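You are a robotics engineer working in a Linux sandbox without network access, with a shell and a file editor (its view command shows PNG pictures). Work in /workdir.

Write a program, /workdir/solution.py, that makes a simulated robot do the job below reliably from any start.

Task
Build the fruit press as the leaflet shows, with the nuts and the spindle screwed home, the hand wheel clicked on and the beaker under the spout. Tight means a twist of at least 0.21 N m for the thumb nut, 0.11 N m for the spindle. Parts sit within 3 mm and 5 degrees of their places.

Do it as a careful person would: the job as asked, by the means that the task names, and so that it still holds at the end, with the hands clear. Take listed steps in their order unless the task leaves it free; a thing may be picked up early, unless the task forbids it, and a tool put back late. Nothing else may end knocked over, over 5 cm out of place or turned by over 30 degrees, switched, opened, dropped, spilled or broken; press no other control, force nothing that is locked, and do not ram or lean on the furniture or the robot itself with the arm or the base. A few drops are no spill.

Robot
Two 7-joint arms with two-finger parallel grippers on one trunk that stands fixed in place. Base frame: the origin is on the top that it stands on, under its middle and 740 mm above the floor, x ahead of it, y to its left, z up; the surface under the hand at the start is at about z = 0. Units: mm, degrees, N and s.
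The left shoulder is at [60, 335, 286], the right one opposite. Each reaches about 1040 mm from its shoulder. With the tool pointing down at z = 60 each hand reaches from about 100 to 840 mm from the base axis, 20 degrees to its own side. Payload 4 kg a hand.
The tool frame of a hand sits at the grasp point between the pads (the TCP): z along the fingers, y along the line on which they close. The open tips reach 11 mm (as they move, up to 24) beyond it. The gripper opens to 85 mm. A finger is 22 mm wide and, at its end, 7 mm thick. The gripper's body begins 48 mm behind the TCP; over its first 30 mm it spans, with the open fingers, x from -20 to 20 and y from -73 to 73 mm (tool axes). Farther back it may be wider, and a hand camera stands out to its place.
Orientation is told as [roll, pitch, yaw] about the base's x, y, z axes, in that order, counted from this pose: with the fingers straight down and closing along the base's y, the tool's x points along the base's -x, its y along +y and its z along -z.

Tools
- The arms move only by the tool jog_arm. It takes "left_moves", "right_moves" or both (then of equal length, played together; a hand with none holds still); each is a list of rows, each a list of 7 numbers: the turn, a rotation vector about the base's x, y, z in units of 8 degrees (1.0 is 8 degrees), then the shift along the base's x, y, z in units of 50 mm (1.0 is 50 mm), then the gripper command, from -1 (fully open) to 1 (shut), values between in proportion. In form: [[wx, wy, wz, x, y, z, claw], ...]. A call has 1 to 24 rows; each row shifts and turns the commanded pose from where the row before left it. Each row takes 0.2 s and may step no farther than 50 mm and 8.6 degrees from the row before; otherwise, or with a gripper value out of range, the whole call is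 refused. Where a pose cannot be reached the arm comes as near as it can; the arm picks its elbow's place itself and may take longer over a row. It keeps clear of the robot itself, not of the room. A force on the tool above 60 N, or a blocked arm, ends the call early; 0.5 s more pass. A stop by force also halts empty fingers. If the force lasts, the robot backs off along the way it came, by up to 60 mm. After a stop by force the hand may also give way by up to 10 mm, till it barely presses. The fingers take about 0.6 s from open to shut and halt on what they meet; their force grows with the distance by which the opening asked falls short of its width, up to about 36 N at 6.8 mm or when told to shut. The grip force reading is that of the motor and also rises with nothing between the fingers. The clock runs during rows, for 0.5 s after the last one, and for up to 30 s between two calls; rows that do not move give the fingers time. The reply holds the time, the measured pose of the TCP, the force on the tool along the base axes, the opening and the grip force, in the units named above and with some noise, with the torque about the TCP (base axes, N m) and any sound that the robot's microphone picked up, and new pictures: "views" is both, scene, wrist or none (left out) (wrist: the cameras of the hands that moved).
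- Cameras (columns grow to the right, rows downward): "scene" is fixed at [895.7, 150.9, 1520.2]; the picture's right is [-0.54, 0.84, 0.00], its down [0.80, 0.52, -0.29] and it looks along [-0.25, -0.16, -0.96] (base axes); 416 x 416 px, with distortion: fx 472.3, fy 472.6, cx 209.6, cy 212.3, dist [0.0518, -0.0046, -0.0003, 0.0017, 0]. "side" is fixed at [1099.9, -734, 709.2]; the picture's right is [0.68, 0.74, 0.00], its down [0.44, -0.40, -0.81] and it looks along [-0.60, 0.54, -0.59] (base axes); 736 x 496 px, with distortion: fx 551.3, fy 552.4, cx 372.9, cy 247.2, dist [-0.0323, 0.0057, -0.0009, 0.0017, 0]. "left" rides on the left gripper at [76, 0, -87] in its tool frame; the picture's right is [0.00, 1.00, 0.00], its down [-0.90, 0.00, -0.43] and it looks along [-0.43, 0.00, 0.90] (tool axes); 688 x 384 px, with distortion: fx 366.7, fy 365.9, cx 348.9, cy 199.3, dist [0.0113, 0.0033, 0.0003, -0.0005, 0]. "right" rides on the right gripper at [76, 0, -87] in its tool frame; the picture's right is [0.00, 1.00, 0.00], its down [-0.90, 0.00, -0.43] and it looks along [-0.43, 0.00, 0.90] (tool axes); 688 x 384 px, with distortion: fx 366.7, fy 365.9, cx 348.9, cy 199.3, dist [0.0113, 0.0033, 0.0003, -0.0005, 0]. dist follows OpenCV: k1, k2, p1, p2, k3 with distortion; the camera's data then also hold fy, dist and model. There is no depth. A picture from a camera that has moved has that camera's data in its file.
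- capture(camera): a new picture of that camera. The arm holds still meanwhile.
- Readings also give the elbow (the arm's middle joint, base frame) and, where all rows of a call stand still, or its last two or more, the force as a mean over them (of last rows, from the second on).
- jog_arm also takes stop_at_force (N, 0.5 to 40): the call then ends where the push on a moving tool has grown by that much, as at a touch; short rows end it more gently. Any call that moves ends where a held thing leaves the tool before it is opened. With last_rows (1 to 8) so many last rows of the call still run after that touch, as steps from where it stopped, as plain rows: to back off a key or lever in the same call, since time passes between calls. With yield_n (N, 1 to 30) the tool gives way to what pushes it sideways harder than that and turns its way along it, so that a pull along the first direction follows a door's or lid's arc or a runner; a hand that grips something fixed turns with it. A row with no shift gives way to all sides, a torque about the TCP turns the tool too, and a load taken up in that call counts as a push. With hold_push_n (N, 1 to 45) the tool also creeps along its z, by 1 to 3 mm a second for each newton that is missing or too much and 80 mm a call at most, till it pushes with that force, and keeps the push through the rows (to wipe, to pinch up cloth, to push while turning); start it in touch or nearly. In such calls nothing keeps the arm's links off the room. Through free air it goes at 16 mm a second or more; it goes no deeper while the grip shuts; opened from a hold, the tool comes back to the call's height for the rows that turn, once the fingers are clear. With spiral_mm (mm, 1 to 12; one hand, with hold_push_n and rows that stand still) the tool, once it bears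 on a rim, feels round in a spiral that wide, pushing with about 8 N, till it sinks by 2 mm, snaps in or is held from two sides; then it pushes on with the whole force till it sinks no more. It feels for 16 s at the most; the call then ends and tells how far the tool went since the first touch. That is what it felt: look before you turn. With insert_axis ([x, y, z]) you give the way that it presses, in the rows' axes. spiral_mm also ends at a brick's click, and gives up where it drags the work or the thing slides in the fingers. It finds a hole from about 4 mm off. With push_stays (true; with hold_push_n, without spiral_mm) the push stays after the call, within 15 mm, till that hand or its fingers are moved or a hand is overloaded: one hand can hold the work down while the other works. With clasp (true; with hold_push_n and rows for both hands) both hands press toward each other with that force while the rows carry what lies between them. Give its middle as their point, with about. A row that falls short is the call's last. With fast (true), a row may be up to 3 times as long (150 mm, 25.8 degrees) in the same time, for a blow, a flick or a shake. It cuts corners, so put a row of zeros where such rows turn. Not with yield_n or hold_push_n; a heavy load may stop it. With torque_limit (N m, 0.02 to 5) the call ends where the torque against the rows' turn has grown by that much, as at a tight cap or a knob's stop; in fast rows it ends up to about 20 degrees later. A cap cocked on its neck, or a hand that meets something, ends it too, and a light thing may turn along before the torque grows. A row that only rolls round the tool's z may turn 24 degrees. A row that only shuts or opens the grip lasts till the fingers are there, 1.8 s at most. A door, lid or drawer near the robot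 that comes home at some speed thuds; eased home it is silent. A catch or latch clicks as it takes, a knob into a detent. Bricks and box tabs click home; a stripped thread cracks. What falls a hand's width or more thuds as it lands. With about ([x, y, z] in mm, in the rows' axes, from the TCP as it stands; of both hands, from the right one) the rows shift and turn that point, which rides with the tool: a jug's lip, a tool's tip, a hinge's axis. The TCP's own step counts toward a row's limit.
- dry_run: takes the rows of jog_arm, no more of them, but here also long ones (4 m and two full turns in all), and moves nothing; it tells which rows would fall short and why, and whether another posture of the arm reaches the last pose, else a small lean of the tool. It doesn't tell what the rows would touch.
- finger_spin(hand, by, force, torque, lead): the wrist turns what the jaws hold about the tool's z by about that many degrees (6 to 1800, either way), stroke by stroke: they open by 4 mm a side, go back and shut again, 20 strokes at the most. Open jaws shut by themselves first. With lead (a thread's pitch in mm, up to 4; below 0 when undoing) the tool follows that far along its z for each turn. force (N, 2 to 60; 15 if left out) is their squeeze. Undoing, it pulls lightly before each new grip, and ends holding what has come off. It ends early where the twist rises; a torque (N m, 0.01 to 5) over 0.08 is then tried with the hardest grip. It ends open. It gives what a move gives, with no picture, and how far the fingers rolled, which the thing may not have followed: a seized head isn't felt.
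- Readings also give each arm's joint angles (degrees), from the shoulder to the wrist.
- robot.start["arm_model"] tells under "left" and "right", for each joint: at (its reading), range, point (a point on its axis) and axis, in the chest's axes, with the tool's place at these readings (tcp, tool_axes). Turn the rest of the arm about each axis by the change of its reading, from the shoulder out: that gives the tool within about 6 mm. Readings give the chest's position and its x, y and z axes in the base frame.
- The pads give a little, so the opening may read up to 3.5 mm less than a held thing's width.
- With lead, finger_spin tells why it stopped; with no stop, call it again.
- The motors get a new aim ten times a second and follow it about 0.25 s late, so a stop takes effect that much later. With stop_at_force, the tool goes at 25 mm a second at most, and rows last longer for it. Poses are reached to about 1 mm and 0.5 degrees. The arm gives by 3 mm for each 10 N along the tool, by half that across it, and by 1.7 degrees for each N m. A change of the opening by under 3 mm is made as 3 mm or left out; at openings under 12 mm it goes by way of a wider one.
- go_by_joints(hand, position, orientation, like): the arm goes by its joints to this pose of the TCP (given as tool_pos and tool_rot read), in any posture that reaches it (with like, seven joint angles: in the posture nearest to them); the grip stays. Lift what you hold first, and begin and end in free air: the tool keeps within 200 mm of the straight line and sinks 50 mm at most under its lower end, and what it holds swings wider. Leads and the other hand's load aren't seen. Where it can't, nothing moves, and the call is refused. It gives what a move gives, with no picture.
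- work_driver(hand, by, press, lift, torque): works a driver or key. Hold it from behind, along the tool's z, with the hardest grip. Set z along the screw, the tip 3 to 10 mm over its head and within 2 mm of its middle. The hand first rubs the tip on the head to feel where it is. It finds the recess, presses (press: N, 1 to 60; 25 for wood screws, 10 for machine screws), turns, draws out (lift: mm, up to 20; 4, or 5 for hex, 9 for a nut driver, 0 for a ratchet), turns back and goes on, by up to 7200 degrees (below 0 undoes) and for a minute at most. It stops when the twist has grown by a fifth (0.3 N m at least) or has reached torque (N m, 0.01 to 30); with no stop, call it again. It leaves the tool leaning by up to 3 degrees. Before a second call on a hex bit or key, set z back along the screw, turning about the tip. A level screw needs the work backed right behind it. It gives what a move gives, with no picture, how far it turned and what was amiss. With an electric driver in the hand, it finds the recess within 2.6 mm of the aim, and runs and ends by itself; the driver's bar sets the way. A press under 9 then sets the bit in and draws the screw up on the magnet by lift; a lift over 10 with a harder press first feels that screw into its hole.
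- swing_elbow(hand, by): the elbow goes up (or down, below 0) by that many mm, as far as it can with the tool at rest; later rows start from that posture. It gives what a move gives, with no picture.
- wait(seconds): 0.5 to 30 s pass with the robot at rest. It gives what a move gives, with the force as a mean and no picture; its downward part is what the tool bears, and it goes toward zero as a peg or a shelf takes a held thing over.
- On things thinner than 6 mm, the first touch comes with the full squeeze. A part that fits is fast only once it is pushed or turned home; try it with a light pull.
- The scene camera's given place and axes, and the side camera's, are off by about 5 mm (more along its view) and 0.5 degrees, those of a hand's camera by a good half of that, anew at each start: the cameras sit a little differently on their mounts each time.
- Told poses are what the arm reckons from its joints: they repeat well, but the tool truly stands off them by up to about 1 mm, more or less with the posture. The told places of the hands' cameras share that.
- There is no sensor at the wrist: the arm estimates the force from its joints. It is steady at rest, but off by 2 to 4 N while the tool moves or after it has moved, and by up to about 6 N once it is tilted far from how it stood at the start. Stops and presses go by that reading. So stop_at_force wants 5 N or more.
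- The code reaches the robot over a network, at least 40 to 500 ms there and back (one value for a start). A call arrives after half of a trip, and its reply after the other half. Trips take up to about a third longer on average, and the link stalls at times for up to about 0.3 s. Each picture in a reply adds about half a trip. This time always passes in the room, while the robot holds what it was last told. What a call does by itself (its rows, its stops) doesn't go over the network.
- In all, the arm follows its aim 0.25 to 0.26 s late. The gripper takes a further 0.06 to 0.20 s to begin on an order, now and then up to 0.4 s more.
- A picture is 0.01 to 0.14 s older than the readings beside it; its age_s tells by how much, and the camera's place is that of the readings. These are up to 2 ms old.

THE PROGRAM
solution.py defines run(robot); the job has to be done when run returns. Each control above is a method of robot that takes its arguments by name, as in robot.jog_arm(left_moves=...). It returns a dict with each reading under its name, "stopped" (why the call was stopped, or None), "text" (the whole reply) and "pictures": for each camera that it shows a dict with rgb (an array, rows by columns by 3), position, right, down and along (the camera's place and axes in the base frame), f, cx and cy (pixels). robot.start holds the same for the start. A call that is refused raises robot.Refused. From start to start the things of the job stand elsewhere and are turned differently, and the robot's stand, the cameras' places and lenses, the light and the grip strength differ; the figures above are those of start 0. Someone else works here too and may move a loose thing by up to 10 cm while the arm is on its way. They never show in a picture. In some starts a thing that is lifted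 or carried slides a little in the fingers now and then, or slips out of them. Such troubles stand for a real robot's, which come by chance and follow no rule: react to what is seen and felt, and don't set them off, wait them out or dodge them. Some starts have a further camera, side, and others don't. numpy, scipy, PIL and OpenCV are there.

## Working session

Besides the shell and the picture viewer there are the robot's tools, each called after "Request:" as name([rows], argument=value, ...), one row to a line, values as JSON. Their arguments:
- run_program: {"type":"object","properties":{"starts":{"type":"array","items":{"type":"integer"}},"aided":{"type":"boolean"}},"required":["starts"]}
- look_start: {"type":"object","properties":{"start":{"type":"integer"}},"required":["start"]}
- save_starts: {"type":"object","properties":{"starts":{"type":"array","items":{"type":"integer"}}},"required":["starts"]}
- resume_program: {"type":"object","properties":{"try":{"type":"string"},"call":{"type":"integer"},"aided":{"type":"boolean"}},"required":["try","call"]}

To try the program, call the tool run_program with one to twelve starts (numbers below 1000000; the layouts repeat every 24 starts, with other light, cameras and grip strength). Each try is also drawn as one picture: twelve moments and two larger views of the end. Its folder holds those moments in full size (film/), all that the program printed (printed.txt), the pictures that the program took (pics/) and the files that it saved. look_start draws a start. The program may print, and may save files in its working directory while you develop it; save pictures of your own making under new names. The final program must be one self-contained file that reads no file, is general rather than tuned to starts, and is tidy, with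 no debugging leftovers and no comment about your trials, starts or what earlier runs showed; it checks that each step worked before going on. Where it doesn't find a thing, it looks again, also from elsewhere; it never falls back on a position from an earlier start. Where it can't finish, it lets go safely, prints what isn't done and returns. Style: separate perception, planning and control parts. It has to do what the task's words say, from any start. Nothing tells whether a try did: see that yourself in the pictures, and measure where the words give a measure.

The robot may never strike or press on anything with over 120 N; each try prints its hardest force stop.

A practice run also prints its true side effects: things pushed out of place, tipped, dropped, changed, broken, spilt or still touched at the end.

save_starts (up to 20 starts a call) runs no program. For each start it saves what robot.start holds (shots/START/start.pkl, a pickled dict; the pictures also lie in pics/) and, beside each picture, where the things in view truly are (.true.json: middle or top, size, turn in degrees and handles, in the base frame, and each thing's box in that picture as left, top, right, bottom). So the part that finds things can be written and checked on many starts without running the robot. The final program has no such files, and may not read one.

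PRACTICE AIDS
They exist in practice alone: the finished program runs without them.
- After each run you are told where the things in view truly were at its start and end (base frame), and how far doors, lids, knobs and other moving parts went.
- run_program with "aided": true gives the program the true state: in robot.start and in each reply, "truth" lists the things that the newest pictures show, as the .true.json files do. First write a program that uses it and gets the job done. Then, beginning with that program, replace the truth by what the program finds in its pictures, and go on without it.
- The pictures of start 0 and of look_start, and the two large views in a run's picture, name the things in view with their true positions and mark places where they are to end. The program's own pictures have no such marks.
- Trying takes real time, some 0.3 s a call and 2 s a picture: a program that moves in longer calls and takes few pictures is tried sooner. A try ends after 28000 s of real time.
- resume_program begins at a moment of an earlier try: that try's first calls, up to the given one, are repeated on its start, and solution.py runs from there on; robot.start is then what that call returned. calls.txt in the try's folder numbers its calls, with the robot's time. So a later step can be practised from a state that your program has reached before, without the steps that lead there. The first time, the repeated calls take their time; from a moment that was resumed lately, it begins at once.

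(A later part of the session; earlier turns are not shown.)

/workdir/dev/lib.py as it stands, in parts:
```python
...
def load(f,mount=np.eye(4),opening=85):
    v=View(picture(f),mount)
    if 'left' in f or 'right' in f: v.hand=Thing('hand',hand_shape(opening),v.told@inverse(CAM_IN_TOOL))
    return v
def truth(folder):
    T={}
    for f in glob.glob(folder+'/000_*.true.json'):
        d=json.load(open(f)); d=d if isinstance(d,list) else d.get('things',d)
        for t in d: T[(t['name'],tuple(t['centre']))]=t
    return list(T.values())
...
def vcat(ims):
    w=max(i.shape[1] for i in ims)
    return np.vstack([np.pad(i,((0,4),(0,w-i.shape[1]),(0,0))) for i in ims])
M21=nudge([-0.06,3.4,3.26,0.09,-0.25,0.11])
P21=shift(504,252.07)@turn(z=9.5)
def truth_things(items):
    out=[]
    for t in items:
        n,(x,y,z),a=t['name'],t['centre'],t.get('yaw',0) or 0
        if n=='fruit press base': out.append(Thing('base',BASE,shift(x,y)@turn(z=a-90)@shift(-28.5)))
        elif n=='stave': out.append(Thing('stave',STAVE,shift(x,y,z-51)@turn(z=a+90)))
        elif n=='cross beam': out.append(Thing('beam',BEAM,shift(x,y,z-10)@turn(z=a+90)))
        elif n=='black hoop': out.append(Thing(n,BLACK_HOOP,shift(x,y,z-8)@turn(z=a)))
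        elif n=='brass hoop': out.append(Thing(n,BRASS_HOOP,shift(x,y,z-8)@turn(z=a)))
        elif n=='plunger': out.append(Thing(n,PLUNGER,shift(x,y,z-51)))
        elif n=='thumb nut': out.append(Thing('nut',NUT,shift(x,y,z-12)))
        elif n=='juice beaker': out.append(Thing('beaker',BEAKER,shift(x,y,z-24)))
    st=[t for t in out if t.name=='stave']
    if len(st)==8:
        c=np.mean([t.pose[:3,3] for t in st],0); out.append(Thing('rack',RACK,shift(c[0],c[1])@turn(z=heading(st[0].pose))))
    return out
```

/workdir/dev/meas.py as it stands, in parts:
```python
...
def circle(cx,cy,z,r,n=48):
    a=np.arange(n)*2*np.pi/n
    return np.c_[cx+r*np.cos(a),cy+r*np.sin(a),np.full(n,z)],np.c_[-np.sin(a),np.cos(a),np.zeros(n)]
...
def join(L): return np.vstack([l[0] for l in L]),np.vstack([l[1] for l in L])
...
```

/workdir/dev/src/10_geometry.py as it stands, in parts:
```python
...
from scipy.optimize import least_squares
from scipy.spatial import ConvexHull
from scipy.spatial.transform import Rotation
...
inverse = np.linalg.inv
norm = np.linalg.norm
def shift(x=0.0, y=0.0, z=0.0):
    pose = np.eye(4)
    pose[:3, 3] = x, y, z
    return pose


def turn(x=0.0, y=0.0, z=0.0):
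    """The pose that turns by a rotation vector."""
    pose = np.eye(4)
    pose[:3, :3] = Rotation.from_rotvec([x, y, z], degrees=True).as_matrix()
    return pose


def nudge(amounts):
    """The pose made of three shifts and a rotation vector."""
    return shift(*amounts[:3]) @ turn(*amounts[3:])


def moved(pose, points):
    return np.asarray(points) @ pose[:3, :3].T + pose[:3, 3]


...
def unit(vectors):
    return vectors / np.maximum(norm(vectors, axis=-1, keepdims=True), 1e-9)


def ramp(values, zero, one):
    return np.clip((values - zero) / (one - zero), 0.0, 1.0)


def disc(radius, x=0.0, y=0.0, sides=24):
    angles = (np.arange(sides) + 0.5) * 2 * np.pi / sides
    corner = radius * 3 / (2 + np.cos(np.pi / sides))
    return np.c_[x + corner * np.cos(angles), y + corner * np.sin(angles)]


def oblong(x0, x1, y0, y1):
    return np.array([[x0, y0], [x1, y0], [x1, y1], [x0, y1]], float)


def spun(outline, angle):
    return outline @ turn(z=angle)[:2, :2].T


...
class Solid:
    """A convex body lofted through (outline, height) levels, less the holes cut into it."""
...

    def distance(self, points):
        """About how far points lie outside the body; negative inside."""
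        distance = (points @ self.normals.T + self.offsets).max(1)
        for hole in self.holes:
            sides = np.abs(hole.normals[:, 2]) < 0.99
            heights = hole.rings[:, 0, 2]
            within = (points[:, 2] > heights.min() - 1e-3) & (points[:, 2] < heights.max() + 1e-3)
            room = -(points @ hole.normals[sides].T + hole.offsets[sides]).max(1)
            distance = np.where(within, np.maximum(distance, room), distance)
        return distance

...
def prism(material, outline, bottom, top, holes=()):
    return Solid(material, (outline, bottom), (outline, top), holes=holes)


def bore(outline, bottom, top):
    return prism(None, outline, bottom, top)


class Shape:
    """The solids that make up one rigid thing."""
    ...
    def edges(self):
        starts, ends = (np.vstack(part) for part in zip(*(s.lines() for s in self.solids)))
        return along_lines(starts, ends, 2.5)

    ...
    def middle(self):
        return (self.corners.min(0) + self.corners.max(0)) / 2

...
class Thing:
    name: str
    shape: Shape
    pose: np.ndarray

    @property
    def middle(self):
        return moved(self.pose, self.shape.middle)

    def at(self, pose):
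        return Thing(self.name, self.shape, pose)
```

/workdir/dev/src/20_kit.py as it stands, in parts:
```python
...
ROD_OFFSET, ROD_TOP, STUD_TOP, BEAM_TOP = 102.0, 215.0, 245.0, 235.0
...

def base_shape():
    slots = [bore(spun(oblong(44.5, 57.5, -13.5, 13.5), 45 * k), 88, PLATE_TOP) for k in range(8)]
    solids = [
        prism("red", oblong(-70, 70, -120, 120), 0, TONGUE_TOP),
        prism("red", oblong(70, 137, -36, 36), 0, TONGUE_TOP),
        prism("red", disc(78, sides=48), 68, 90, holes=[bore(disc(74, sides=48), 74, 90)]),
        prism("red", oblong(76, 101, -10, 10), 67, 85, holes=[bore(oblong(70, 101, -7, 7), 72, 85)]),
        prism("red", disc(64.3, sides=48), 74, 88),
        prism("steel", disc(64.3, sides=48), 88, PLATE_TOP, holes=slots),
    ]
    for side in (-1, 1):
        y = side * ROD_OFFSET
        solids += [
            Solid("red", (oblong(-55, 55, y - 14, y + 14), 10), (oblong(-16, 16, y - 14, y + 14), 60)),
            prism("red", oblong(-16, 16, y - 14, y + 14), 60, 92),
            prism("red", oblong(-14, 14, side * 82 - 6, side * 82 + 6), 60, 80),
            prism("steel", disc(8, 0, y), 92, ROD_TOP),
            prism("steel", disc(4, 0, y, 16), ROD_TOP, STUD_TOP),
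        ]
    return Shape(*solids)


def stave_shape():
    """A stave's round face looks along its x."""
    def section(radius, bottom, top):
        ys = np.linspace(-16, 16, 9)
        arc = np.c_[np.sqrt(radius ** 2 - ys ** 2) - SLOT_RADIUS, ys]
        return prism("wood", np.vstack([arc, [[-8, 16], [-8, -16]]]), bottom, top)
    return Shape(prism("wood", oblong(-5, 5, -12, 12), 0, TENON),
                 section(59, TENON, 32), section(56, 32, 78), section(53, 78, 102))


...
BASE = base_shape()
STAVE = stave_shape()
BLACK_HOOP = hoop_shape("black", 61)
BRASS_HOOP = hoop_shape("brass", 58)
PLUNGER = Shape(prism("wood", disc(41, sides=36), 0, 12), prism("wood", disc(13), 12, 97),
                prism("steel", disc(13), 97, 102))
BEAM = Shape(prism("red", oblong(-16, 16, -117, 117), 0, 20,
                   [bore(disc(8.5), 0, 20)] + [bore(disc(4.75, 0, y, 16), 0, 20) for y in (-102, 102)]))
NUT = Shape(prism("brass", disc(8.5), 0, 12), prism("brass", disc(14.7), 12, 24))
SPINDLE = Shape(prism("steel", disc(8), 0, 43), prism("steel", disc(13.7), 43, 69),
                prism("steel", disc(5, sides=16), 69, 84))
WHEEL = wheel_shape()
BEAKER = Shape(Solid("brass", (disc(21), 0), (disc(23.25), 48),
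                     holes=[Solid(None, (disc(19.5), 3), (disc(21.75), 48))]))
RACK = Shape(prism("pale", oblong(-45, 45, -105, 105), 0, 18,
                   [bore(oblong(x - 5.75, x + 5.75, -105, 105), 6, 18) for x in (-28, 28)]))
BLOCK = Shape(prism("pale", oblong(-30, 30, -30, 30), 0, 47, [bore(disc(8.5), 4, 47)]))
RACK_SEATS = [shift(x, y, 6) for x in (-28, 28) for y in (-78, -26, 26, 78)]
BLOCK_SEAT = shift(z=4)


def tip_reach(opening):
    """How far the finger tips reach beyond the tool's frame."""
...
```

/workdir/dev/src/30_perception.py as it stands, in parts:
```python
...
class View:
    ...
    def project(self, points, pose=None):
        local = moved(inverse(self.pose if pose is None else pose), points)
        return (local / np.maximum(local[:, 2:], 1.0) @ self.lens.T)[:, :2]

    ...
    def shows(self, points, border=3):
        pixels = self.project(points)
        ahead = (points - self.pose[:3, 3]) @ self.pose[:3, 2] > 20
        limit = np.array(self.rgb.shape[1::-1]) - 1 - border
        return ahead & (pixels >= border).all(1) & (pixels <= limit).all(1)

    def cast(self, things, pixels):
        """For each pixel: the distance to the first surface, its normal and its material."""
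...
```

```bash
cd /workdir/dev && sed -i "s/HOOP,shift(x,y,z-8)@turn(z=a))/HOOP,shift(x,y,z-8)@turn(z=a-90))/" lib.py && python3 - <<'E'
import re
s=open('src/20_kit.py').read()
a=s.index('def base_shape'); b=s.index('def stave_shape')
s=s[:a]+s[a:b].replace('"red"','"enamel"')+s[b:]
open('src/20_kit.py','w').write(s)
E
cat >> src/30_perception.py <<'E'


# How red, warm, rich in colour and dark each material looks.
LOOKS = {"table": (0, 0, 0, 0), "steel": (0, 0, 0, 0), "hand": (0, 0, 0, 0), "black": (0, 0, 0, 1),
         "red": (1, 0, 0, 0), "enamel": (1, 0, 0, 0), "pale": (0, 1, 0, 0),
         "wood": (0, 1, 1, 0), "brass": (0, 1, 1, 0)}


def looks_of(materials):
    return np.array([LOOKS[material] for material in materials], float).reshape(-1, 4)


def traits(rgb):
    """How red, warm, rich in colour and dark some colours are."""
    red, green, blue = np.moveaxis(rgb + 6, -1, 0)
    rosy, sunny = (red - green) / (red + green), (green - blue) / (green + blue)
    redness = ramp(rosy - 0.45 * sunny, 0.06, 0.22)
    return np.stack([redness, ramp(sunny, 0.025, 0.10) * (1 - redness),
                     ramp(sunny, 0.12, 0.45) * (1 - redness), -np.log(red + green + blue)], -1)


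def sample(image, pixels):
    pixels = pixels.astype(np.float32)
    return cv2.remap(image, pixels[..., 0], pixels[..., 1], cv2.INTER_LINEAR,
                     borderMode=cv2.BORDER_REPLICATE)


class Outline:
    """The edges of some things that a view should show, and the picture's edges across them."""

    STEP = 0.5

    def __init__(self, view, things, others, reach):
        self.view = view
        self._choose(things, list(things) + list(others))
        self.offsets = np.arange(-reach, reach + 0.1, self.STEP)
        self.peaks = self.fine = np.zeros((0, len(self.offsets)))
        if len(self.points):
            self._measure(reach)

    def _choose(self, things, scene):
        view = self.view
        points = np.vstack([moved(t.pose, t.shape.edges[0]) for t in things])
        spans = np.vstack([t.shape.edges[1] @ t.pose[:3, :3].T * t.shape.edges[2][:, None] for t in things])
        inside = view.shows(points)
        points, spans = points[inside], spans[inside]
        pixels = view.project(points)
        run = view.project(points + spans) - pixels
        across = unit(run) @ [[0, 1], [-1, 0]]
        (depth_a, normal_a, side_a), (depth_b, normal_b, side_b) = (
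            view.cast(scene, pixels + offset * across) for offset in (-0.03, 0.03))
        visible = np.abs(np.minimum(depth_a, depth_b) - norm(points - view.pose[:3, 3], axis=1)) < 1.5
        sharp = (np.abs(depth_a - depth_b) > 4) | ((normal_a * normal_b).sum(1) < 0.8)
        keep = np.flatnonzero(visible & ((side_a != side_b) | sharp & (side_a != "enamel")))
        for offset in (-3, 3):
            keep = keep[view.cast(scene, pixels[keep] + offset * across[keep])[2] != "hand"]
        self.points, self.pixels, self.across = points[keep], pixels[keep], across[keep]
        self.contrast = looks_of(side_b[keep]) - looks_of(side_a[keep])
        self.weights = np.minimum(norm(run[keep], axis=1) / 3, 1.5)
        self.weights *= np.where(self.contrast.any(1), 1.0, 0.5)

    def _measure(self, reach):
        offsets = np.arange(-reach - 2, reach + 2.1, self.STEP)
        line = self.pixels[:, None] + offsets[:, None] * self.across[:, None]
        along = (self.across @ [[0, 1], [-1, 0]])[:, None]
        colours = np.mean([sample(self.view.rgb, line + side * along) for side in (-1, 0, 1)], axis=0)
        slope = norm(colours[:, 5:-1] - colours[:, 1:-5], axis=2)
        before, here, after = slope[:, :-2], slope[:, 1:-1], slope[:, 2:]
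        change = traits(colours[:, 8:]) - traits(colours[:, :-8])
        size = (self.contrast ** 2).sum(1)[:, None]
        agreement = np.einsum("nsk,nk->ns", change, self.contrast) / np.maximum(size, 1)
        agreement = np.where(size > 0, ramp(agreement, 0.02, 0.3), 1.0)
        self.peaks = np.where((here >= before) & (here > after), ramp(here, 7, 35) * agreement, 0.0)
        bend = np.minimum(before - 2 * here + after, -1e-6)
        self.fine = self.offsets + self.STEP * np.clip((before - after) / (2 * bend), -0.5, 0.5)

    def rates(self, frame):
        """Pixels across each edge for each mm and degree that the things move in a frame."""
        camera = self.view.pose
        local = moved(inverse(camera), self.points)
        flat = self.across * np.diag(self.view.lens)[:2] / local[:, 2:]
        pull = np.c_[flat, -(flat * local[:, :2]).sum(1) / local[:, 2]] @ camera[:3, :3].T
        twist = np.radians(np.cross(self.points - frame[:3, 3], pull))
        return np.c_[pull @ frame[:3, :3], twist @ frame[:3, :3]]

    def score(self, shifts, blur):
        """How well the picture backs the edges under each column of shifts."""
        backing = self.peaks.copy()
        for lag in range(1, int(2.5 * blur / self.STEP) + 1):
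            faded = self.peaks * np.exp(-0.5 * (lag * self.STEP / blur) ** 2)
            backing[:, lag:] = np.maximum(backing[:, lag:], faded[:, :-lag])
            backing[:, :-lag] = np.maximum(backing[:, :-lag], faded[:, lag:])
        backing[:, [0, -1]] = 0
        columns = np.clip((shifts - self.offsets[0]) / self.STEP + 0.5, 0, len(self.offsets) - 1)
        return self.weights @ np.take_along_axis(backing, columns.astype(int), axis=1)

    def matches(self, shifts, blur):
        """Where the picture's edge lies across each edge, and how far that is to be trusted."""
        backing = self.peaks * np.exp(-0.5 * ((self.fine - shifts[:, None]) / blur) ** 2)
        best = np.arange(len(backing)), backing.argmax(1)
        return self.fine[best], backing[best] * self.weights


@dataclass
class Fit:
    motion: np.ndarray      # takes the expected poses to the found ones
    support: float          # the share of the expected edges that the pictures show
    extent: float           # how much edge was to be seen
    outlines: list


def fit(views, things, others, frame, spread):
    """Moves things together, about a frame and within a spread of its six freedoms, onto their edges."""
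    spread = np.array(spread, float)
    chance = np.random.default_rng(0)
    found = np.zeros(6)
    for scale in (1.0, 0.35, 0.0, 0.0):
        motion = frame @ nudge(found) @ inverse(frame)
        placed = [thing.at(motion @ thing.pose) for thing in things]
        sway = scale * (spread[:3].max() + np.radians(spread[3:].max()) * things[0].shape.radius)
        outlines = []
        for view in views:
            pixels_per_mm = view.lens[0, 0] / norm(placed[0].middle - view.pose[:3, 3])
            outlines.append(Outline(view, placed, others, int(min(4 + 2.5 * sway * pixels_per_mm, 40))))
        extent = sum(outline.weights.sum() for outline in outlines)
        if extent < 3:
            return Fit(np.eye(4), 0.0, extent, [])
        rates = [outline.rates(motion @ frame) * spread for outline in outlines]
        prior = found / np.maximum(spread, 1e-9)
        step = np.zeros(6)
        for width, blur in [(1.0, 1.6), (0.4, 1.1), (0.15, 0.8)] if scale else []:
            trials = step + chance.normal(size=(1500, 6)) * width * scale * 1.2
            trials[0] = step
            merit = sum(o.score(r @ trials.T, blur) for o, r in zip(outlines, rates)) / extent
            step = trials[np.argmax(merit - 0.005 * ((prior + trials) ** 2).sum(1))]
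        for blur in (1.2, 1.0, 0.8, 0.8):
            normal, pull, backing = np.eye(6), -prior, 0.0
            for outline, rate in zip(outlines, rates):
                offsets, trust = outline.matches(rate @ step, blur)
                normal = normal + rate.T @ (rate * trust[:, None])
                pull = pull + rate.T @ (offsets * trust)
                backing += trust.sum()
            step = np.linalg.solve(normal, pull)
        found = found + step * spread
    return Fit(frame @ nudge(found) @ inverse(frame), backing / extent, extent, outlines)
E
cat >> lib.py <<'E'
def dots(o,scale=2,box=None,im=None):
    v=o.view; h,w=v.rgb.shape[:2]
    if im is None: im=cv2.resize(v.rgb[...,::-1],None,fx=scale,fy=scale,interpolation=cv2.INTER_CUBIC).clip(0,255).astype(np.uint8)
    if len(o.points):
        off,tr=o.matches(np.zeros(len(o.points)),.8)
        for p,t in zip(o.pixels,tr/o.weights.clip(1e-6)):
            cv2.circle(im,tuple(int(round(x)) for x in (p+.5)*scale-.5),1,(0,255,0) if t>.4 else (255,0,255),-1)
    if box=='auto' and len(o.points):
        a=np.maximum(o.pixels.min(0)-15,0)*scale; b=(o.pixels.max(0)+15)*scale; im=im[int(a[1]):int(b[1]),int(a[0]):int(b[0])]
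    return im
def pstr(T): return '(%.2f %.2f %.2f | %.2f %.2f %.2f)'%(*T[:3,3],*Rotation.from_matrix(T[:3,:3]).as_euler('xyz',degrees=True))
E
cat > t3.py <<'E'
from lib import *
P='/workdir/runs/004_start21/pics/'
ims=[]
for f in ('065','070','075','079','084','089','093'):
    v=load(P+f+'_left',M21)
    base=Thing('base',BASE,P21@shift(3,-4)@turn(z=2))
    t=time.time(); r=fit([v],[base],[],base.pose@shift(z=90),[4,4,1,0,0,2])
    print(f,pstr(r.motion@base.pose),round(r.support,2),round(r.extent),round(time.time()-t,2))
    if f in('065','093'): ims.append(dots(r.outlines[0]))
cv2.imwrite('/workdir/tmp/o.png',vcat(ims))
E
python3 t3.py
```

```text
065 (503.97 251.67 -1.64 | 0.00 0.00 9.47) 0.7 816 0.68
070 (503.25 251.12 -1.33 | 0.00 0.00 9.89) 0.61 813 0.56
075 (503.17 252.12 -1.79 | 0.00 0.00 9.46) 0.66 1020 0.52
079 (503.17 251.93 -1.25 | 0.00 0.00 9.66) 0.67 854 0.44
084 (503.06 252.35 -1.40 | 0.00 0.00 9.21) 0.67 983 0.58
089 (503.94 252.33 -0.86 | 0.00 0.00 9.49) 0.65 834 0.6
093 (504.11 252.35 -0.73 | 0.00 0.00 9.60) 0.58 940 0.57
```

View /workdir/tmp/o.png

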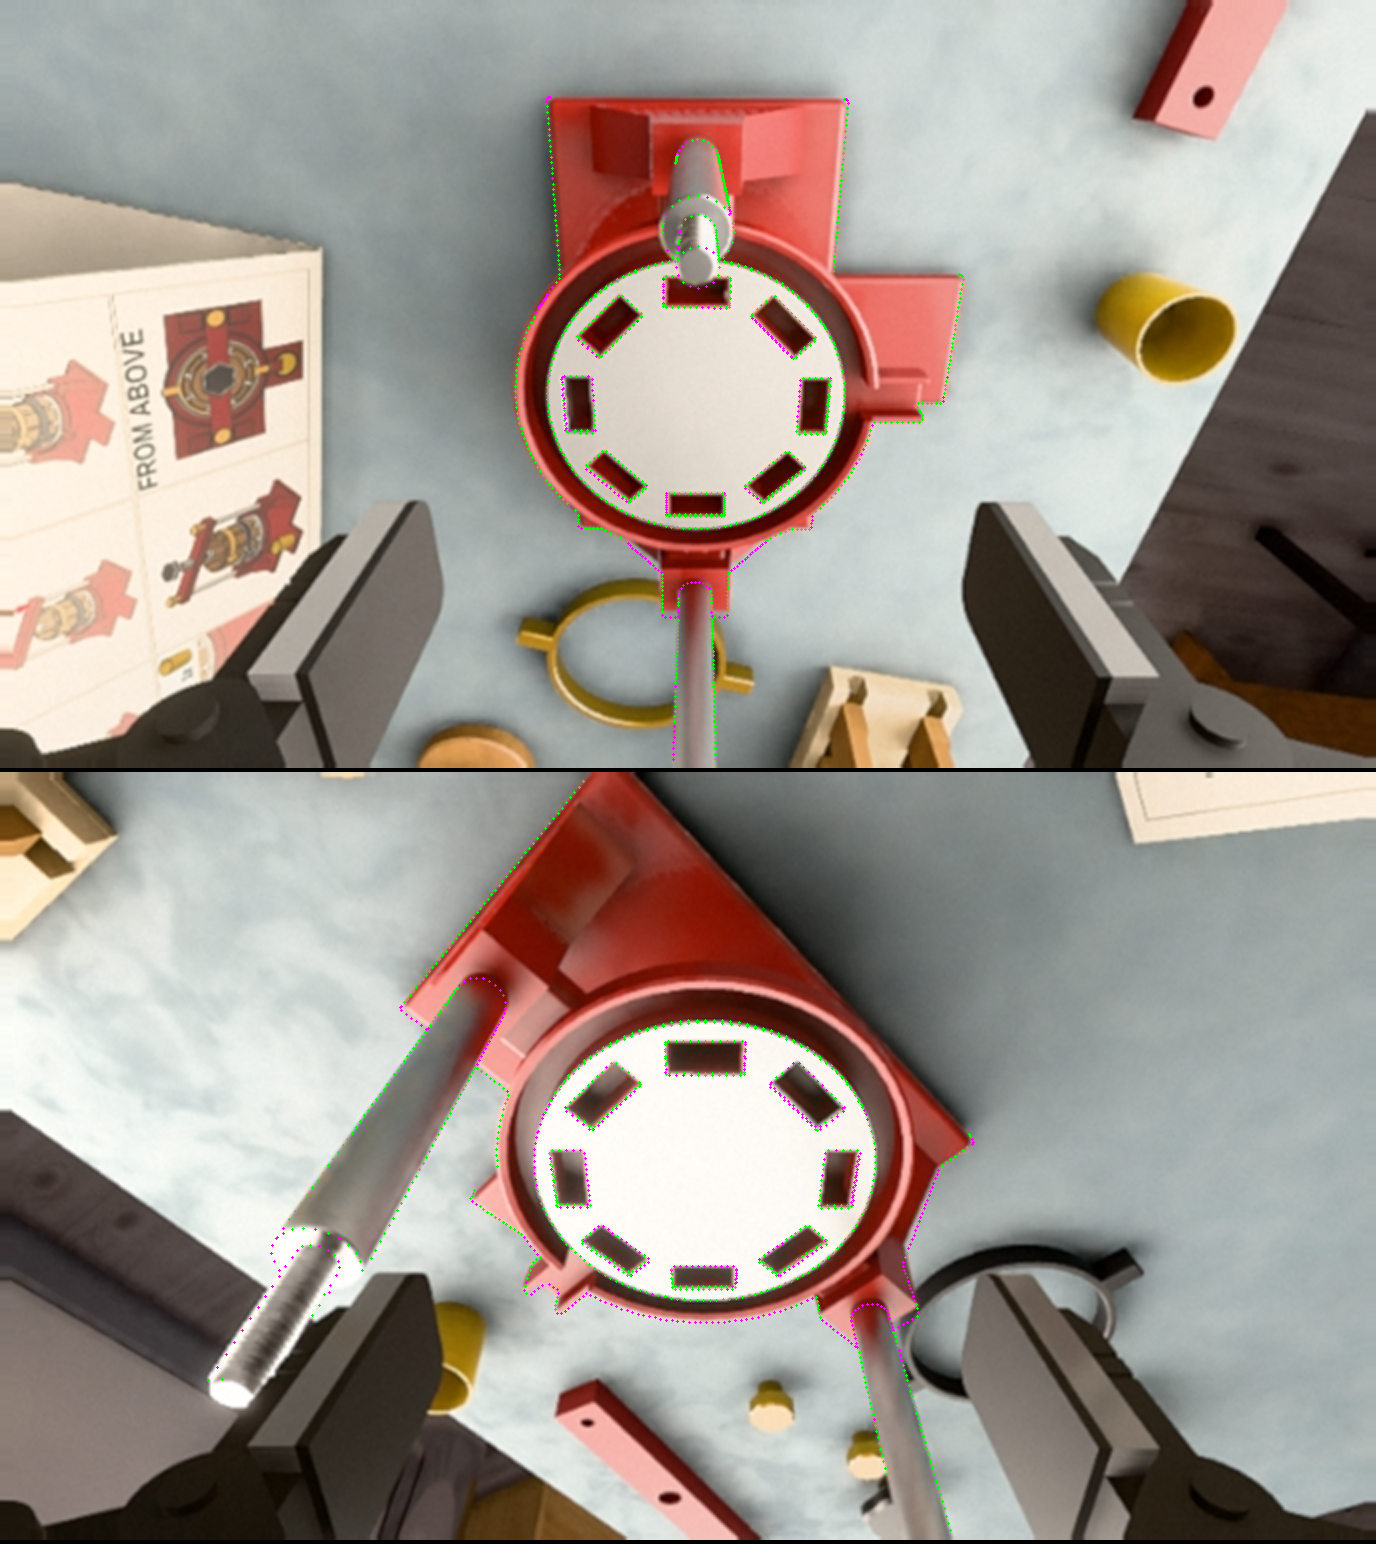

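```bash
cd /workdir/dev && python3 - <<'E'
s=open('src/30_perception.py').read()
s=s.replace("agreement = np.where(size > 0, ramp(agreement, 0.02, 0.3), 1.0)","agreement = np.where(size > 0, np.interp(agreement, [-0.1, 0.0, 0.3], [0.0, 0.25, 1.0]), 1.0)")
open('src/30_perception.py','w').write(s)
E
cat >> lib.py <<'E'
from scipy.spatial import cKDTree
def dimfit(make,p0,views,poses,others=None,sig=(1,1,1,.2,.2,.3),psig=3,rounds=4,first=(4,4,1,0,0,3),show=True):
    """fits the dimensions p0 (dict) of make(p) with a loose pose per view"""
    names=list(p0); p=np.array([p0[k] for k in names],float); start=p.copy()
    mk=lambda p: make(type('P',(),dict(zip(names,p))))
    lines=lambda sh:[np.vstack(x) for x in zip(*(s.lines() for s in sh.solids))]
    poses=[P.copy() for P in poses]; others=others or [[]]*len(views); sig=np.array(sig,float)
    sh=mk(p)
    if first is not None:
        for i,v in enumerate(views): poses[i]=fit([v],[Thing('x',sh,poses[i])],others[i],poses[i]@shift(*sh.middle),first).motion@poses[i]
    pri=np.zeros((len(views),6))
    for rd in range(rounds):
        sh=mk(p); S,E=lines(sh); L=norm(E-S,axis=1); cnt=np.maximum(np.round(L/2.5),1).astype(int)
        line=np.repeat(np.arange(len(S)),cnt); share=np.concatenate([(np.arange(n)+.5)/n for n in cnt])[:,None]
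        pts=S[line]*(1-share)+E[line]*share; tree=cKDTree(pts); D=[]
        for k in range(len(p)):
            q=p.copy(); q[k]+=.01; S2,E2=lines(mk(q)); D.append(((S2[line]*(1-share)+E2[line]*share)-pts)/.01)
        D=np.array(D); n=len(p)+6*len(views); J=[]; O=[]
        for i,v in enumerate(views):
            o=Outline(v,[Thing('x',sh,poses[i])],others[i],8); fr=poses[i]@shift(*sh.middle); r=o.rates(fr)
            idx=tree.query(moved(inverse(poses[i]),o.points))[1]
            j=np.zeros((len(idx),n)); j[:,:len(p)]=np.einsum('knd,nd->nk',D[:,idx],r[:,:3]); j[:,len(p)+6*i:len(p)+6*i+6]=r*sig
            J.append(j); O.append(o)
        x=np.zeros(n)
        for blur in ((3,2.5,2,1.5) if rd==0 else (2,1.5,1.2,1)) if rd<2 else (1.2,1,.8,.8):
            A=np.diag(np.r_[np.full(len(p),1/psig**2),np.ones(n-len(p))]); b=np.r_[(start-p)/psig**2,-pri.ravel()]; sup=0;ext=0
            for o,j in zip(O,J):
                off,t=o.matches(j@x,blur); A=A+j.T@(j*t[:,None]); b=b+j.T@(off*t); sup+=t.sum(); ext+=o.weights.sum()
            x=np.linalg.solve(A,b)
        p=p+x[:len(p)]; d=x[len(p):].reshape(-1,6); pri+=d
        for i in range(len(views)):
            poses[i]=poses[i]@shift(*sh.middle)@nudge(d[i]*sig)@shift(*-sh.middle)
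    sd=np.sqrt(np.diag(np.linalg.inv(A)))
    print('support %.2f'%(sup/ext),' '.join('%s=%.2f(%.2f)'%z for z in zip(names,p,sd)))
    if show:
        for P in poses: print('  ',pstr(P))
    return mk(p),poses
E
cat > t4.py <<'E'
from lib import *
P='/workdir/runs/004_start21/pics/'
def make(p):
    slots = [bore(spun(oblong(p.s0, p.s1, -p.sw, p.sw), 45 * k), p.pt-1, p.pt) for k in range(8)]
    solids = [
        Solid("enamel", (oblong(-p.bx, p.bx, -p.by, p.by), p.b0),(oblong(-p.bx, p.bx, -p.by, p.by), p.bz)),
        prism("enamel", oblong(p.bx, p.tx, -p.ty, p.ty), p.b0, p.bz),
        Solid("enamel", (disc(p.tr0, sides=48), p.t0),(disc(p.tr, sides=48), p.t1), holes=[bore(disc(74, sides=48), 76, p.t1)]),
        prism("enamel", oblong(76, p.sx, -p.sy, p.sy), p.sz0, p.sz1, holes=[bore(oblong(70, p.sx, -7, 7), 74, p.sz1)]),
        prism("enamel", disc(p.pr, sides=48), 74, p.pt-1),
        prism("steel", disc(p.pr, sides=48), p.pt-1, p.pt, holes=slots),
    ]
    for side in (-1, 1):
        y = side * ROD_OFFSET
        solids += [
            Solid("enamel", (oblong(-p.lx, p.lx, y - p.ly, y + p.ly), p.bz), (oblong(-p.px, p.px, y - p.ly, y + p.ly), p.lz)),
            prism("enamel", oblong(-p.px, p.px, y - p.ly, y + p.ly), p.lz, p.pz),
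            prism("enamel", oblong(-14, 14, side * 82 - 8, side * 82 + 8), 60, 78),
            prism("steel", disc(p.rr, 0, y), p.pz, p.rz),
            prism("steel", disc(p.ur, 0, y, 16), p.rz, p.uz),
        ]
    return Shape(*solids)
p0=dict(s0=44.5,s1=57.5,sw=13.5,pt=90,bx=70,by=120,b0=0,bz=10,tx=137,ty=36,tr0=78,tr=78,t0=68,t1=90,sx=101,sy=10,sz0=67,sz1=85,pr=64.3,lx=50,ly=14,px=16,lz=52,pz=86,rr=8,rz=215,ur=4,uz=245)
V=[load(P+f+'_left',M21) for f in ('065','070','075','079','084','089','093')]+[load('/workdir/runs/003_start21/pics/'+f+'_left',M21) for f in ('042','044')]+[load('/workdir/runs/006_start21/pics/005_left',M21)]
sh,po=dimfit(make,p0,V,[P21]*len(V),sig=(.5,.5,.3,.1,.1,.3),rounds=5,first=None)
ims=[dots(Outline(v,[Thing('x',sh,p)],[],4)) for v,p in zip(V,po)]
cv2.imwrite('/workdir/tmp/o.png',vcat([ims[1],ims[7]]))
E
python3 t4.py
```

```text
support 0.81 s0=45.29(0.04) s1=56.74(0.04) sw=12.71(0.03) pt=89.37(0.15) bx=69.87(0.07) by=119.62(0.09) b0=4.30(0.36) bz=8.03(0.27) tx=137.86(0.12) ty=35.70(0.08) tr0=78.12(0.39) tr=78.08(0.10) t0=68.16(2.84) t1=88.03(0.22) sx=100.84(0.18) sy=11.08(0.26) sz0=65.50(1.83) sz1=81.70(0.49) pr=64.19(0.03) lx=55.67(0.59) ly=13.35(0.12) px=17.04(0.10) lz=52.02(0.50) pz=86.84(0.23) rr=7.93(0.03) rz=214.47(0.18) ur=3.88(0.05) uz=243.25(0.36)
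   (503.97 252.07 -0.25 | -0.00 0.00 9.47)
   (504.35 251.60 -0.06 | -0.12 -0.25 9.54)
   (504.00 252.16 -0.01 | -0.06 -0.10 9.53)
   (503.82 252.10 -0.11 | 0.06 0.02 9.54)
   (503.95 251.96 -0.02 | -0.10 -0.08 9.55)
   (503.92 252.18 -0.08 | 0.03 0.11 9.50)
   (503.65 252.03 0.25 | 0.02 0.06 9.48)
   (504.05 251.95 -0.22 | -0.00 0.01 9.52)
   (503.69 252.18 0.18 | 0.05 -0.05 9.54)
   (503.08 251.85 0.12 | -0.03 0.02 9.57)
```

View /workdir/tmp/o.png

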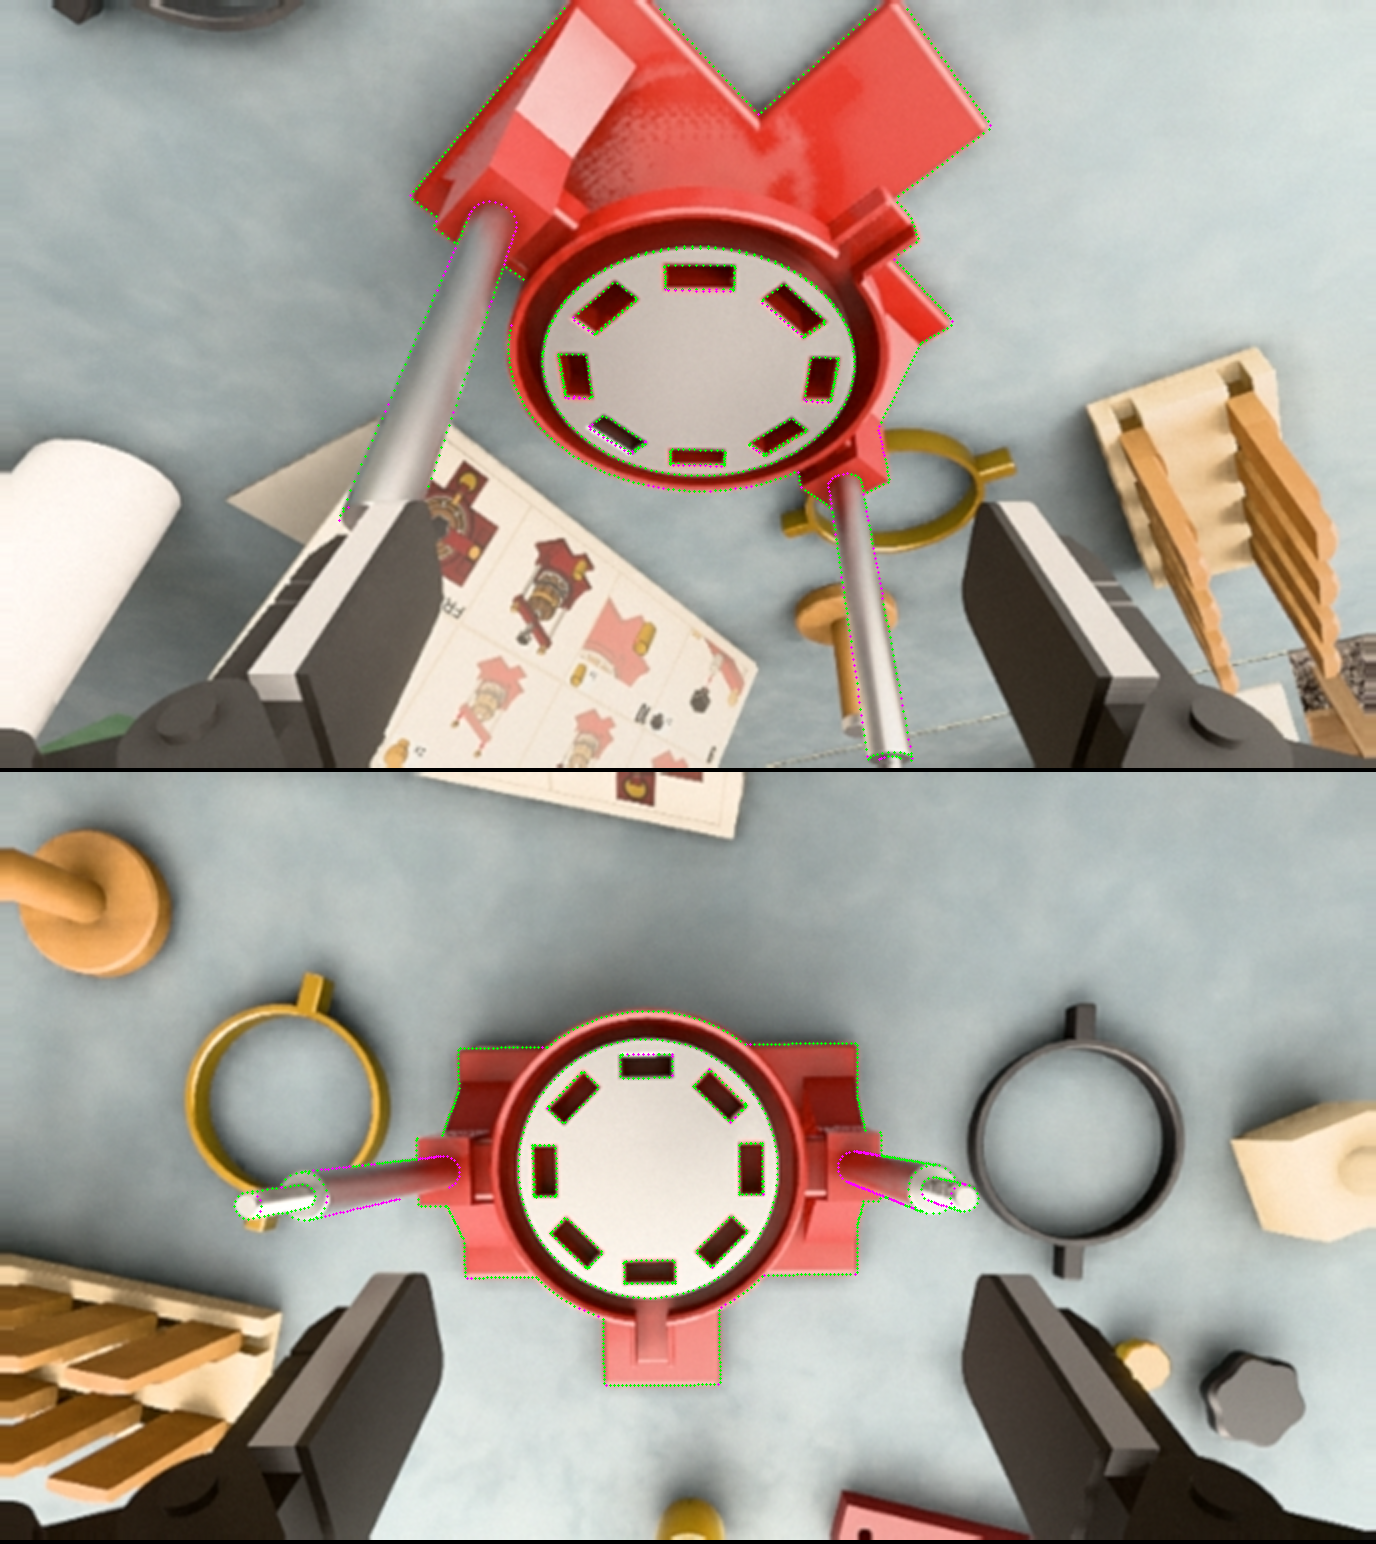

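```bash
cd /workdir/dev && python3 - <<'E'
s=open('src/20_kit.py').read()
a=s.index('def base_shape'); b=s.index('def stave_shape')
s=s[:a]+'''def base_shape():
    slots = [bore(spun(oblong(45.3, 56.7, -12.7, 12.7), 45 * k), 88.5, 89.5) for k in range(8)]
    solids = [
        prism("enamel", oblong(-69.9, 69.9, -119.7, 119.7), 3, 8.5),
        prism("enamel", oblong(69.9, 137.8, -35.7, 35.7), 3, 8.5),
        prism("enamel", disc(78.1, sides=48), 68, 88, [bore(disc(74, sides=48), 76, 88)]),
        prism("enamel", oblong(76, 101, -11, 11), 66, 82, [bore(oblong(70, 101, -7, 7), 74, 82)]),
        prism("enamel", disc(64.2, sides=48), 74, 88.5),
        prism("steel", disc(64.2, sides=48), 88.5, 89.5, slots),
    ]
    for y in (-ROD_OFFSET, ROD_OFFSET):
        post = oblong(-17, 17, y - 13.4, y + 13.4)
        solids += [
            Solid("enamel", (oblong(-55.5, 55.5, y - 13.4, y + 13.4), 8.5), (post, 52)),
            prism("enamel", post, 52, 87),
            prism("enamel", oblong(-14, 14, 0.8 * y - 8, 0.8 * y + 8), 60, 78),
            prism("steel", disc(7.95, 0, y), 87, ROD_TOP - 0.5),
            prism("steel", disc(3.9, 0, y, 16), ROD_TOP - 0.5, STUD_TOP - 1),
        ]
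    return Shape(*solids)


'''+s[b:]
s=s.replace('''BLOCK_SEAT = shift(z=4)
''','''BLOCK_SEAT = shift(z=4)
FULL_RACK = Shape(*RACK.solids, *(s.shifted(seat[:3, 3]) for seat in RACK_SEATS for s in STAVE.solids))
FULL_BLOCK = Shape(*BLOCK.solids, *(s.shifted(BLOCK_SEAT[:3, 3]) for s in SPINDLE.solids))
''')
open('src/20_kit.py','w').write(s)
s=open('src/10_geometry.py').read()
s=s.replace('''    def distance(self, points):
        """About how''','''    def shifted(self, offset):
        levels = [(ring[:, :2], ring[0, 2]) for ring in self.rings + offset]
        return Solid(self.material, *levels, holes=[hole.shifted(offset) for hole in self.holes])

    def distance(self, points):
        """About how''')
s=s.replace("from scipy.spatial import ConvexHull","from scipy.spatial import ConvexHull, cKDTree")
s=s.replace('''    def at(self, pose):''','''    @property
    def skin(self):
        return moved(self.pose, self.shape.skin)

    def distance(self, points):
        return self.shape.distance(moved(inverse(self.pose), points))

    def at(self, pose):''')
open('src/10_geometry.py','w').write(s)
s=open('src/30_perception.py').read()
s+='''

def colour_of(material):
    """The trait that tells a material from the table, or None."""
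    return next((trait for trait in (0, 1, 3) if LOOKS[material][trait]), None)


def stain(view, trait):
    """A picture of how strongly each pixel has a trait; the hand is left blank."""
    seen = traits(cv2.GaussianBlur(view.rgb, (0, 0), 0.7))
    strength = seen[..., trait]
    if trait == 3:
        strength = ramp(strength - np.percentile(strength, 30), 0.15, 0.9) * (1 - seen[..., :2].max(2))
    height, width = strength.shape
    grid = np.stack(np.meshgrid(np.arange(2, width, 4), np.arange(2, height, 4)), -1)
    free = (view.cast([], grid.reshape(-1, 2))[2] != "hand").reshape(grid.shape[:2])
    free = cv2.resize(cv2.erode(free.astype(np.uint8), np.ones((3, 3))), (width, height))
    return (strength * free).astype(np.float32)


def probes(thing):
    """Points on a thing that have its main colour and points beside it that do not, with weights."""
    trait = colour_of(thing.shape.solids[0].material)
    chance = np.random.default_rng(0)
    skin = thing.skin
    plain = [solid for solid in thing.shape.solids if colour_of(solid.material) != trait]
    if plain:
        cover = skin[thing.at(thing.pose).shape.skin is None or Shape(*plain).distance(thing.shape.skin) < 0.01]
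        gap, nearest = cKDTree(cover[:, :2]).query(skin[:, :2])
        skin = skin[(gap > 3) | (cover[nearest, 2] < skin[:, 2] - 5)]
    angles = chance.uniform(0, 2 * np.pi, len(skin))
    beside = skin + 9 * np.c_[np.cos(angles), np.sin(angles), np.zeros(len(skin))]
    beside = beside[cKDTree(skin[:, :2]).query(beside[:, :2])[0] > 5]
    points = np.vstack([chance.choice(skin, 120), chance.choice(beside, 60)])
    return points - [*thing.middle[:2], 0], np.r_[np.full(120, 1 / 120), np.full(60, -0.7 / 60)]


def sweep(view, thing, area, period, count):
    """The places in an area (x0, x1, y0, y1) where the colours best suit a thing, with their scores."""
    cell = 3.0
    image = stain(view, colour_of(thing.shape.solids[0].material))
    points, weights = probes(thing)
    radius = norm(points[:, :2], axis=1).max()
    pad = int(radius / cell) + 2
    columns, rows = int((area[1] - area[0]) / cell), int((area[3] - area[2]) / cell)
    camera = view.lens @ inverse(view.pose)[:3]
    levels = np.round(points[:, 2] / cell).astype(int)
    maps = {}
    for level in set(levels):
        plane = cell * np.array([[1, 0, area[0] / cell - pad], [0, 1, area[2] / cell - pad],
                                 [0, 0, level], [0, 0, 1 / cell]])
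        maps[level] = cv2.warpPerspective(image, camera @ plane, (columns + 2 * pad, rows + 2 * pad),
                                          flags=cv2.INTER_LINEAR | cv2.WARP_INVERSE_MAP)
    best, best_angle = np.zeros((rows, columns), np.float32), np.zeros((rows, columns))
    for angle in np.arange(0, period, np.degrees(7 / radius)) if period else [0]:
        total = np.zeros_like(best)
        corners = np.round(spun(points[:, :2], angle) / cell).astype(int) + pad
        for (column, row), level, weight in zip(corners, levels, weights.astype(np.float32)):
            total += weight * maps[level][row:row + rows, column:column + columns]
        best_angle[total > best] = angle
        best = np.maximum(best, total)
    places = []
    while len(places) < count and best.max() > 0.15:
        row, column = np.unravel_index(best.argmax(), best.shape)
        motion = (shift(area[0] + column * cell, area[2] + row * cell) @ turn(z=best_angle[row, column])
                  @ shift(*-thing.middle[:2]))
        places.append((float(best[row, column]), motion @ thing.pose))
        cv2.circle(best, (int(column), int(row)), int(max(20, radius / 2) / cell), 0, -1)
    return places
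'''
s=s.replace("skin[thing.at(thing.pose).shape.skin is None or Shape(*plain)","skin[Shape(*plain)")
open('src/30_perception.py','w').write(s)
E
cat > t5.py <<'E'
from lib import *
kinds=[('base',BASE,360),('rack',FULL_RACK,360),('beam',BEAM,180),('black hoop',BLACK_HOOP,180),('brass hoop',BRASS_HOOP,180),('plunger',PLUNGER,0),('block',FULL_BLOCK,90),('beaker',BEAKER,0),('wheel',WHEEL,60),('nut',NUT,0)]
for s in (2,4):
    T=truth_things(truth(f'/workdir/shots/{s}/pics'))
    for f in ('005_left','010_right'):
        v=load(f'/workdir/runs/006_start{s}/pics/{f}'); print(s,f)
        for n,sh,per in kinds:
            t=time.time(); th=Thing(n,sh,np.eye(4)); line=''
            for sc,P in sweep(v,th,(250,850,-300,750),per,3):
                r=fit([v],[th.at(P)],[],P@shift(*sh.middle),(4,4,2,0,0,4 if per else 0)); Q=r.motion@P
                d=min([norm(x.pose[:2,3]-Q[:2,3]) for x in T if x.name==n] or [-1])
                line+=' | %.2f sup %.2f (%d,%d) d%.0f'%(sc,r.support,*Q[:2,3],d)
            print('  %-10s'%n,line,'%.1fs'%(time.time()-t))
E
python3 t5.py
```

```text
2 005_left
  base        | 0.57 sup 0.76 (490,246) d5 | 0.34 sup 0.09 (356,267) d139 | 0.33 sup 0.07 (585,371) d159 3.0s
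  rack        | 0.29 sup 0.07 (733,201) d257 | 0.24 sup 0.04 (684,294) d352 | 0.22 sup 0.05 (641,227) d292 2.6s
  beam        | 0.59 sup 0.15 (509,298) d364 | 0.54 sup 0.15 (431,267) d439 | 0.48 sup 0.18 (567,182) d436 0.8s
  black hoop  | 0.55 sup 0.29 (445,487) d32 | 0.34 sup 0.10 (643,581) d197 | 0.34 sup 0.10 (430,226) d256 0.7s
  brass hoop  | 0.30 sup 0.09 (753,163) d273 | 0.27 sup 0.14 (714,464) d489 | 0.25 sup 0.48 (520,21) d9 0.5s
  plunger     | 0.43 sup 0.13 (704,223) d410 | 0.37 sup 0.17 (730,246) d442 | 0.33 sup 0.23 (512,626) d778 0.2s
  block       | 0.45 sup 0.11 (687,260) d-1 | 0.43 sup 0.13 (484,621) d-1 | 0.37 sup 0.05 (671,272) d-1 0.4s
  beaker      | 0.67 sup 0.24 (498,626) d434 | 0.60 sup 0.52 (701,251) d8 | 0.48 sup 0.60 (702,249) d6 0.2s
  wheel       | 0.67 sup 0.15 (383,214) d-1 | 0.63 sup 0.19 (447,634) d-1 | 0.58 sup 0.14 (392,244) d-1 0.3s
  nut         | 0.92 sup 0.61 (666,514) d4 | 0.90 sup 0.68 (695,410) d5 | 0.67 sup 0.30 (500,640) d213 0.1s
2 010_right
  base        | 0.55 sup 0.18 (498,261) d20 | 0.37 sup 0.16 (513,237) d21 | 0.36 sup 0.09 (386,163) d133 2.4s
  rack        | 0.72 sup 0.33 (708,-54) d9 | 0.56 sup 0.16 (759,-72) d46 | 0.53 sup 0.15 (751,-3) d62 2.0s
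  beam        | 0.60 sup 0.24 (441,208) d478 | 0.56 sup 0.18 (532,201) d434 | 0.51 sup 0.24 (550,322) d321 0.5s
  black hoop  | 0.37 sup 0.16 (595,-70) d561 | 0.33 sup 0.30 (518,8) d472 | 0.31 sup 0.12 (553,-150) d633 0.5s
  brass hoop  | 0.88 sup 0.77 (526,13) d2 | 0.44 sup 0.22 (716,-107) d227 | 0.42 sup 0.13 (794,-100) d293 0.5s
  plunger     | 0.82 sup 0.78 (538,-152) d1 | 0.48 sup 0.20 (704,-121) d169 | 0.47 sup 0.21 (749,-129) d212 0.2s
  block       | 0.54 sup 0.13 (681,-138) d-1 | 0.51 sup 0.20 (704,17) d-1 | 0.50 sup 0.23 (538,-153) d-1 0.3s
  beaker      | 0.74 sup 0.70 (709,241) d4 | 0.68 sup 0.26 (547,-129) d407 | 0.57 sup 0.38 (693,27) d218 0.1s
  wheel       | 0.50 sup 0.21 (630,-116) d-1 | 0.48 sup 0.13 (628,-49) d-1 | 0.47 sup 0.12 (813,-252) d-1 0.2s
  nut         | 0.88 sup 0.69 (700,403) d5 | 0.72 sup 0.37 (591,20) d402 | 0.69 sup 0.45 (461,20) d454 0.1s
4 005_left
  base        | 0.59 sup 0.83 (539,268) d4 | 0.47 sup 0.07 (648,425) d189 | 0.35 sup 0.16 (511,272) d26 2.2s
  rack        | 0.26 sup 0.06 (742,374) d426 | 0.23 sup 0.07 (741,289) d341 | 0.21 sup 0.07 (674,298) d348 1.9s
  beam        | 0.76 sup 0.92 (725,577) d4 | 0.58 sup 0.49 (723,642) d61 | 0.56 sup 0.51 (727,513) d68 0.6s
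  black hoop  | 0.66 sup 0.63 (510,486) d4 | 0.33 sup 0.13 (462,260) d234 | 0.32 sup 0.13 (450,393) d112 0.5s
  brass hoop  | 0.28 sup 0.10 (755,352) d446 | 0.23 sup 0.08 (715,465) d518 | 0.22 sup 0.09 (677,421) d461 0.5s
  plunger     | 0.42 sup 0.14 (741,294) d521 | 0.41 sup 0.18 (767,317) d555 | 0.27 sup 0.18 (428,605) d740 0.2s
  block       | 0.45 sup 0.14 (731,318) d-1 | 0.37 sup 0.08 (718,330) d-1 | 0.35 sup 0.12 (743,304) d-1 0.3s
  beaker      | 0.60 sup 0.64 (743,318) d3 | 0.45 sup 0.19 (756,305) d22 | 0.36 sup 0.22 (429,612) d427 0.1s
  wheel       | 0.70 sup 0.17 (440,286) d-1 | 0.64 sup 0.15 (427,270) d-1 | 0.63 sup 0.29 (449,297) d-1 0.2s
  nut         | 0.93 sup 0.77 (648,464) d3 | 0.91 sup 0.81 (738,419) d4 | 0.63 sup 0.39 (751,298) d125 0.1s
4 010_right
  base        | 0.58 sup 0.18 (550,296) d28 | 0.39 sup 0.10 (412,145) d177 | 0.37 sup 0.16 (561,270) d24 2.2s
  rack        | 0.74 sup 0.37 (697,-44) d4 | 0.56 sup 0.14 (739,10) d73 | 0.52 sup 0.14 (731,-98) d60 2.3s
  beam        | 0.59 sup 0.19 (482,256) d404 | 0.56 sup 0.23 (574,234) d378 | 0.50 sup 0.21 (618,343) d260 0.5s
  black hoop  | 0.40 sup 0.28 (469,12) d479 | 0.37 sup 0.62 (515,495) d9 | 0.35 sup 0.15 (499,253) d237 0.4s
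  brass hoop  | 0.93 sup 0.82 (478,12) d8 | 0.42 sup 0.16 (715,-97) d266 | 0.41 sup 0.15 (702,1) d232 0.5s
  plunger     | 0.74 sup 0.74 (452,-132) d7 | 0.54 sup 0.21 (692,-125) d247 | 0.50 sup 0.28 (746,-96) d303 0.2s
  block       | 0.54 sup 0.20 (447,-123) d-1 | 0.50 sup 0.16 (700,-120) d-1 | 0.50 sup 0.20 (670,18) d-1 0.3s
  beaker      | 0.69 sup 0.71 (750,328) d12 | 0.63 sup 0.26 (450,-109) d519 | 0.56 sup 0.29 (725,42) d279 0.1s
  wheel       | 0.59 sup 0.31 (445,257) d-1 | 0.55 sup 0.18 (437,279) d-1 | 0.50 sup 0.19 (434,300) d-1 0.2s
  nut         | 0.89 sup 0.80 (655,476) d13 | 0.85 sup 0.73 (744,429) d12 | 0.70 sup 0.41 (424,-126) d631 0.1s
```

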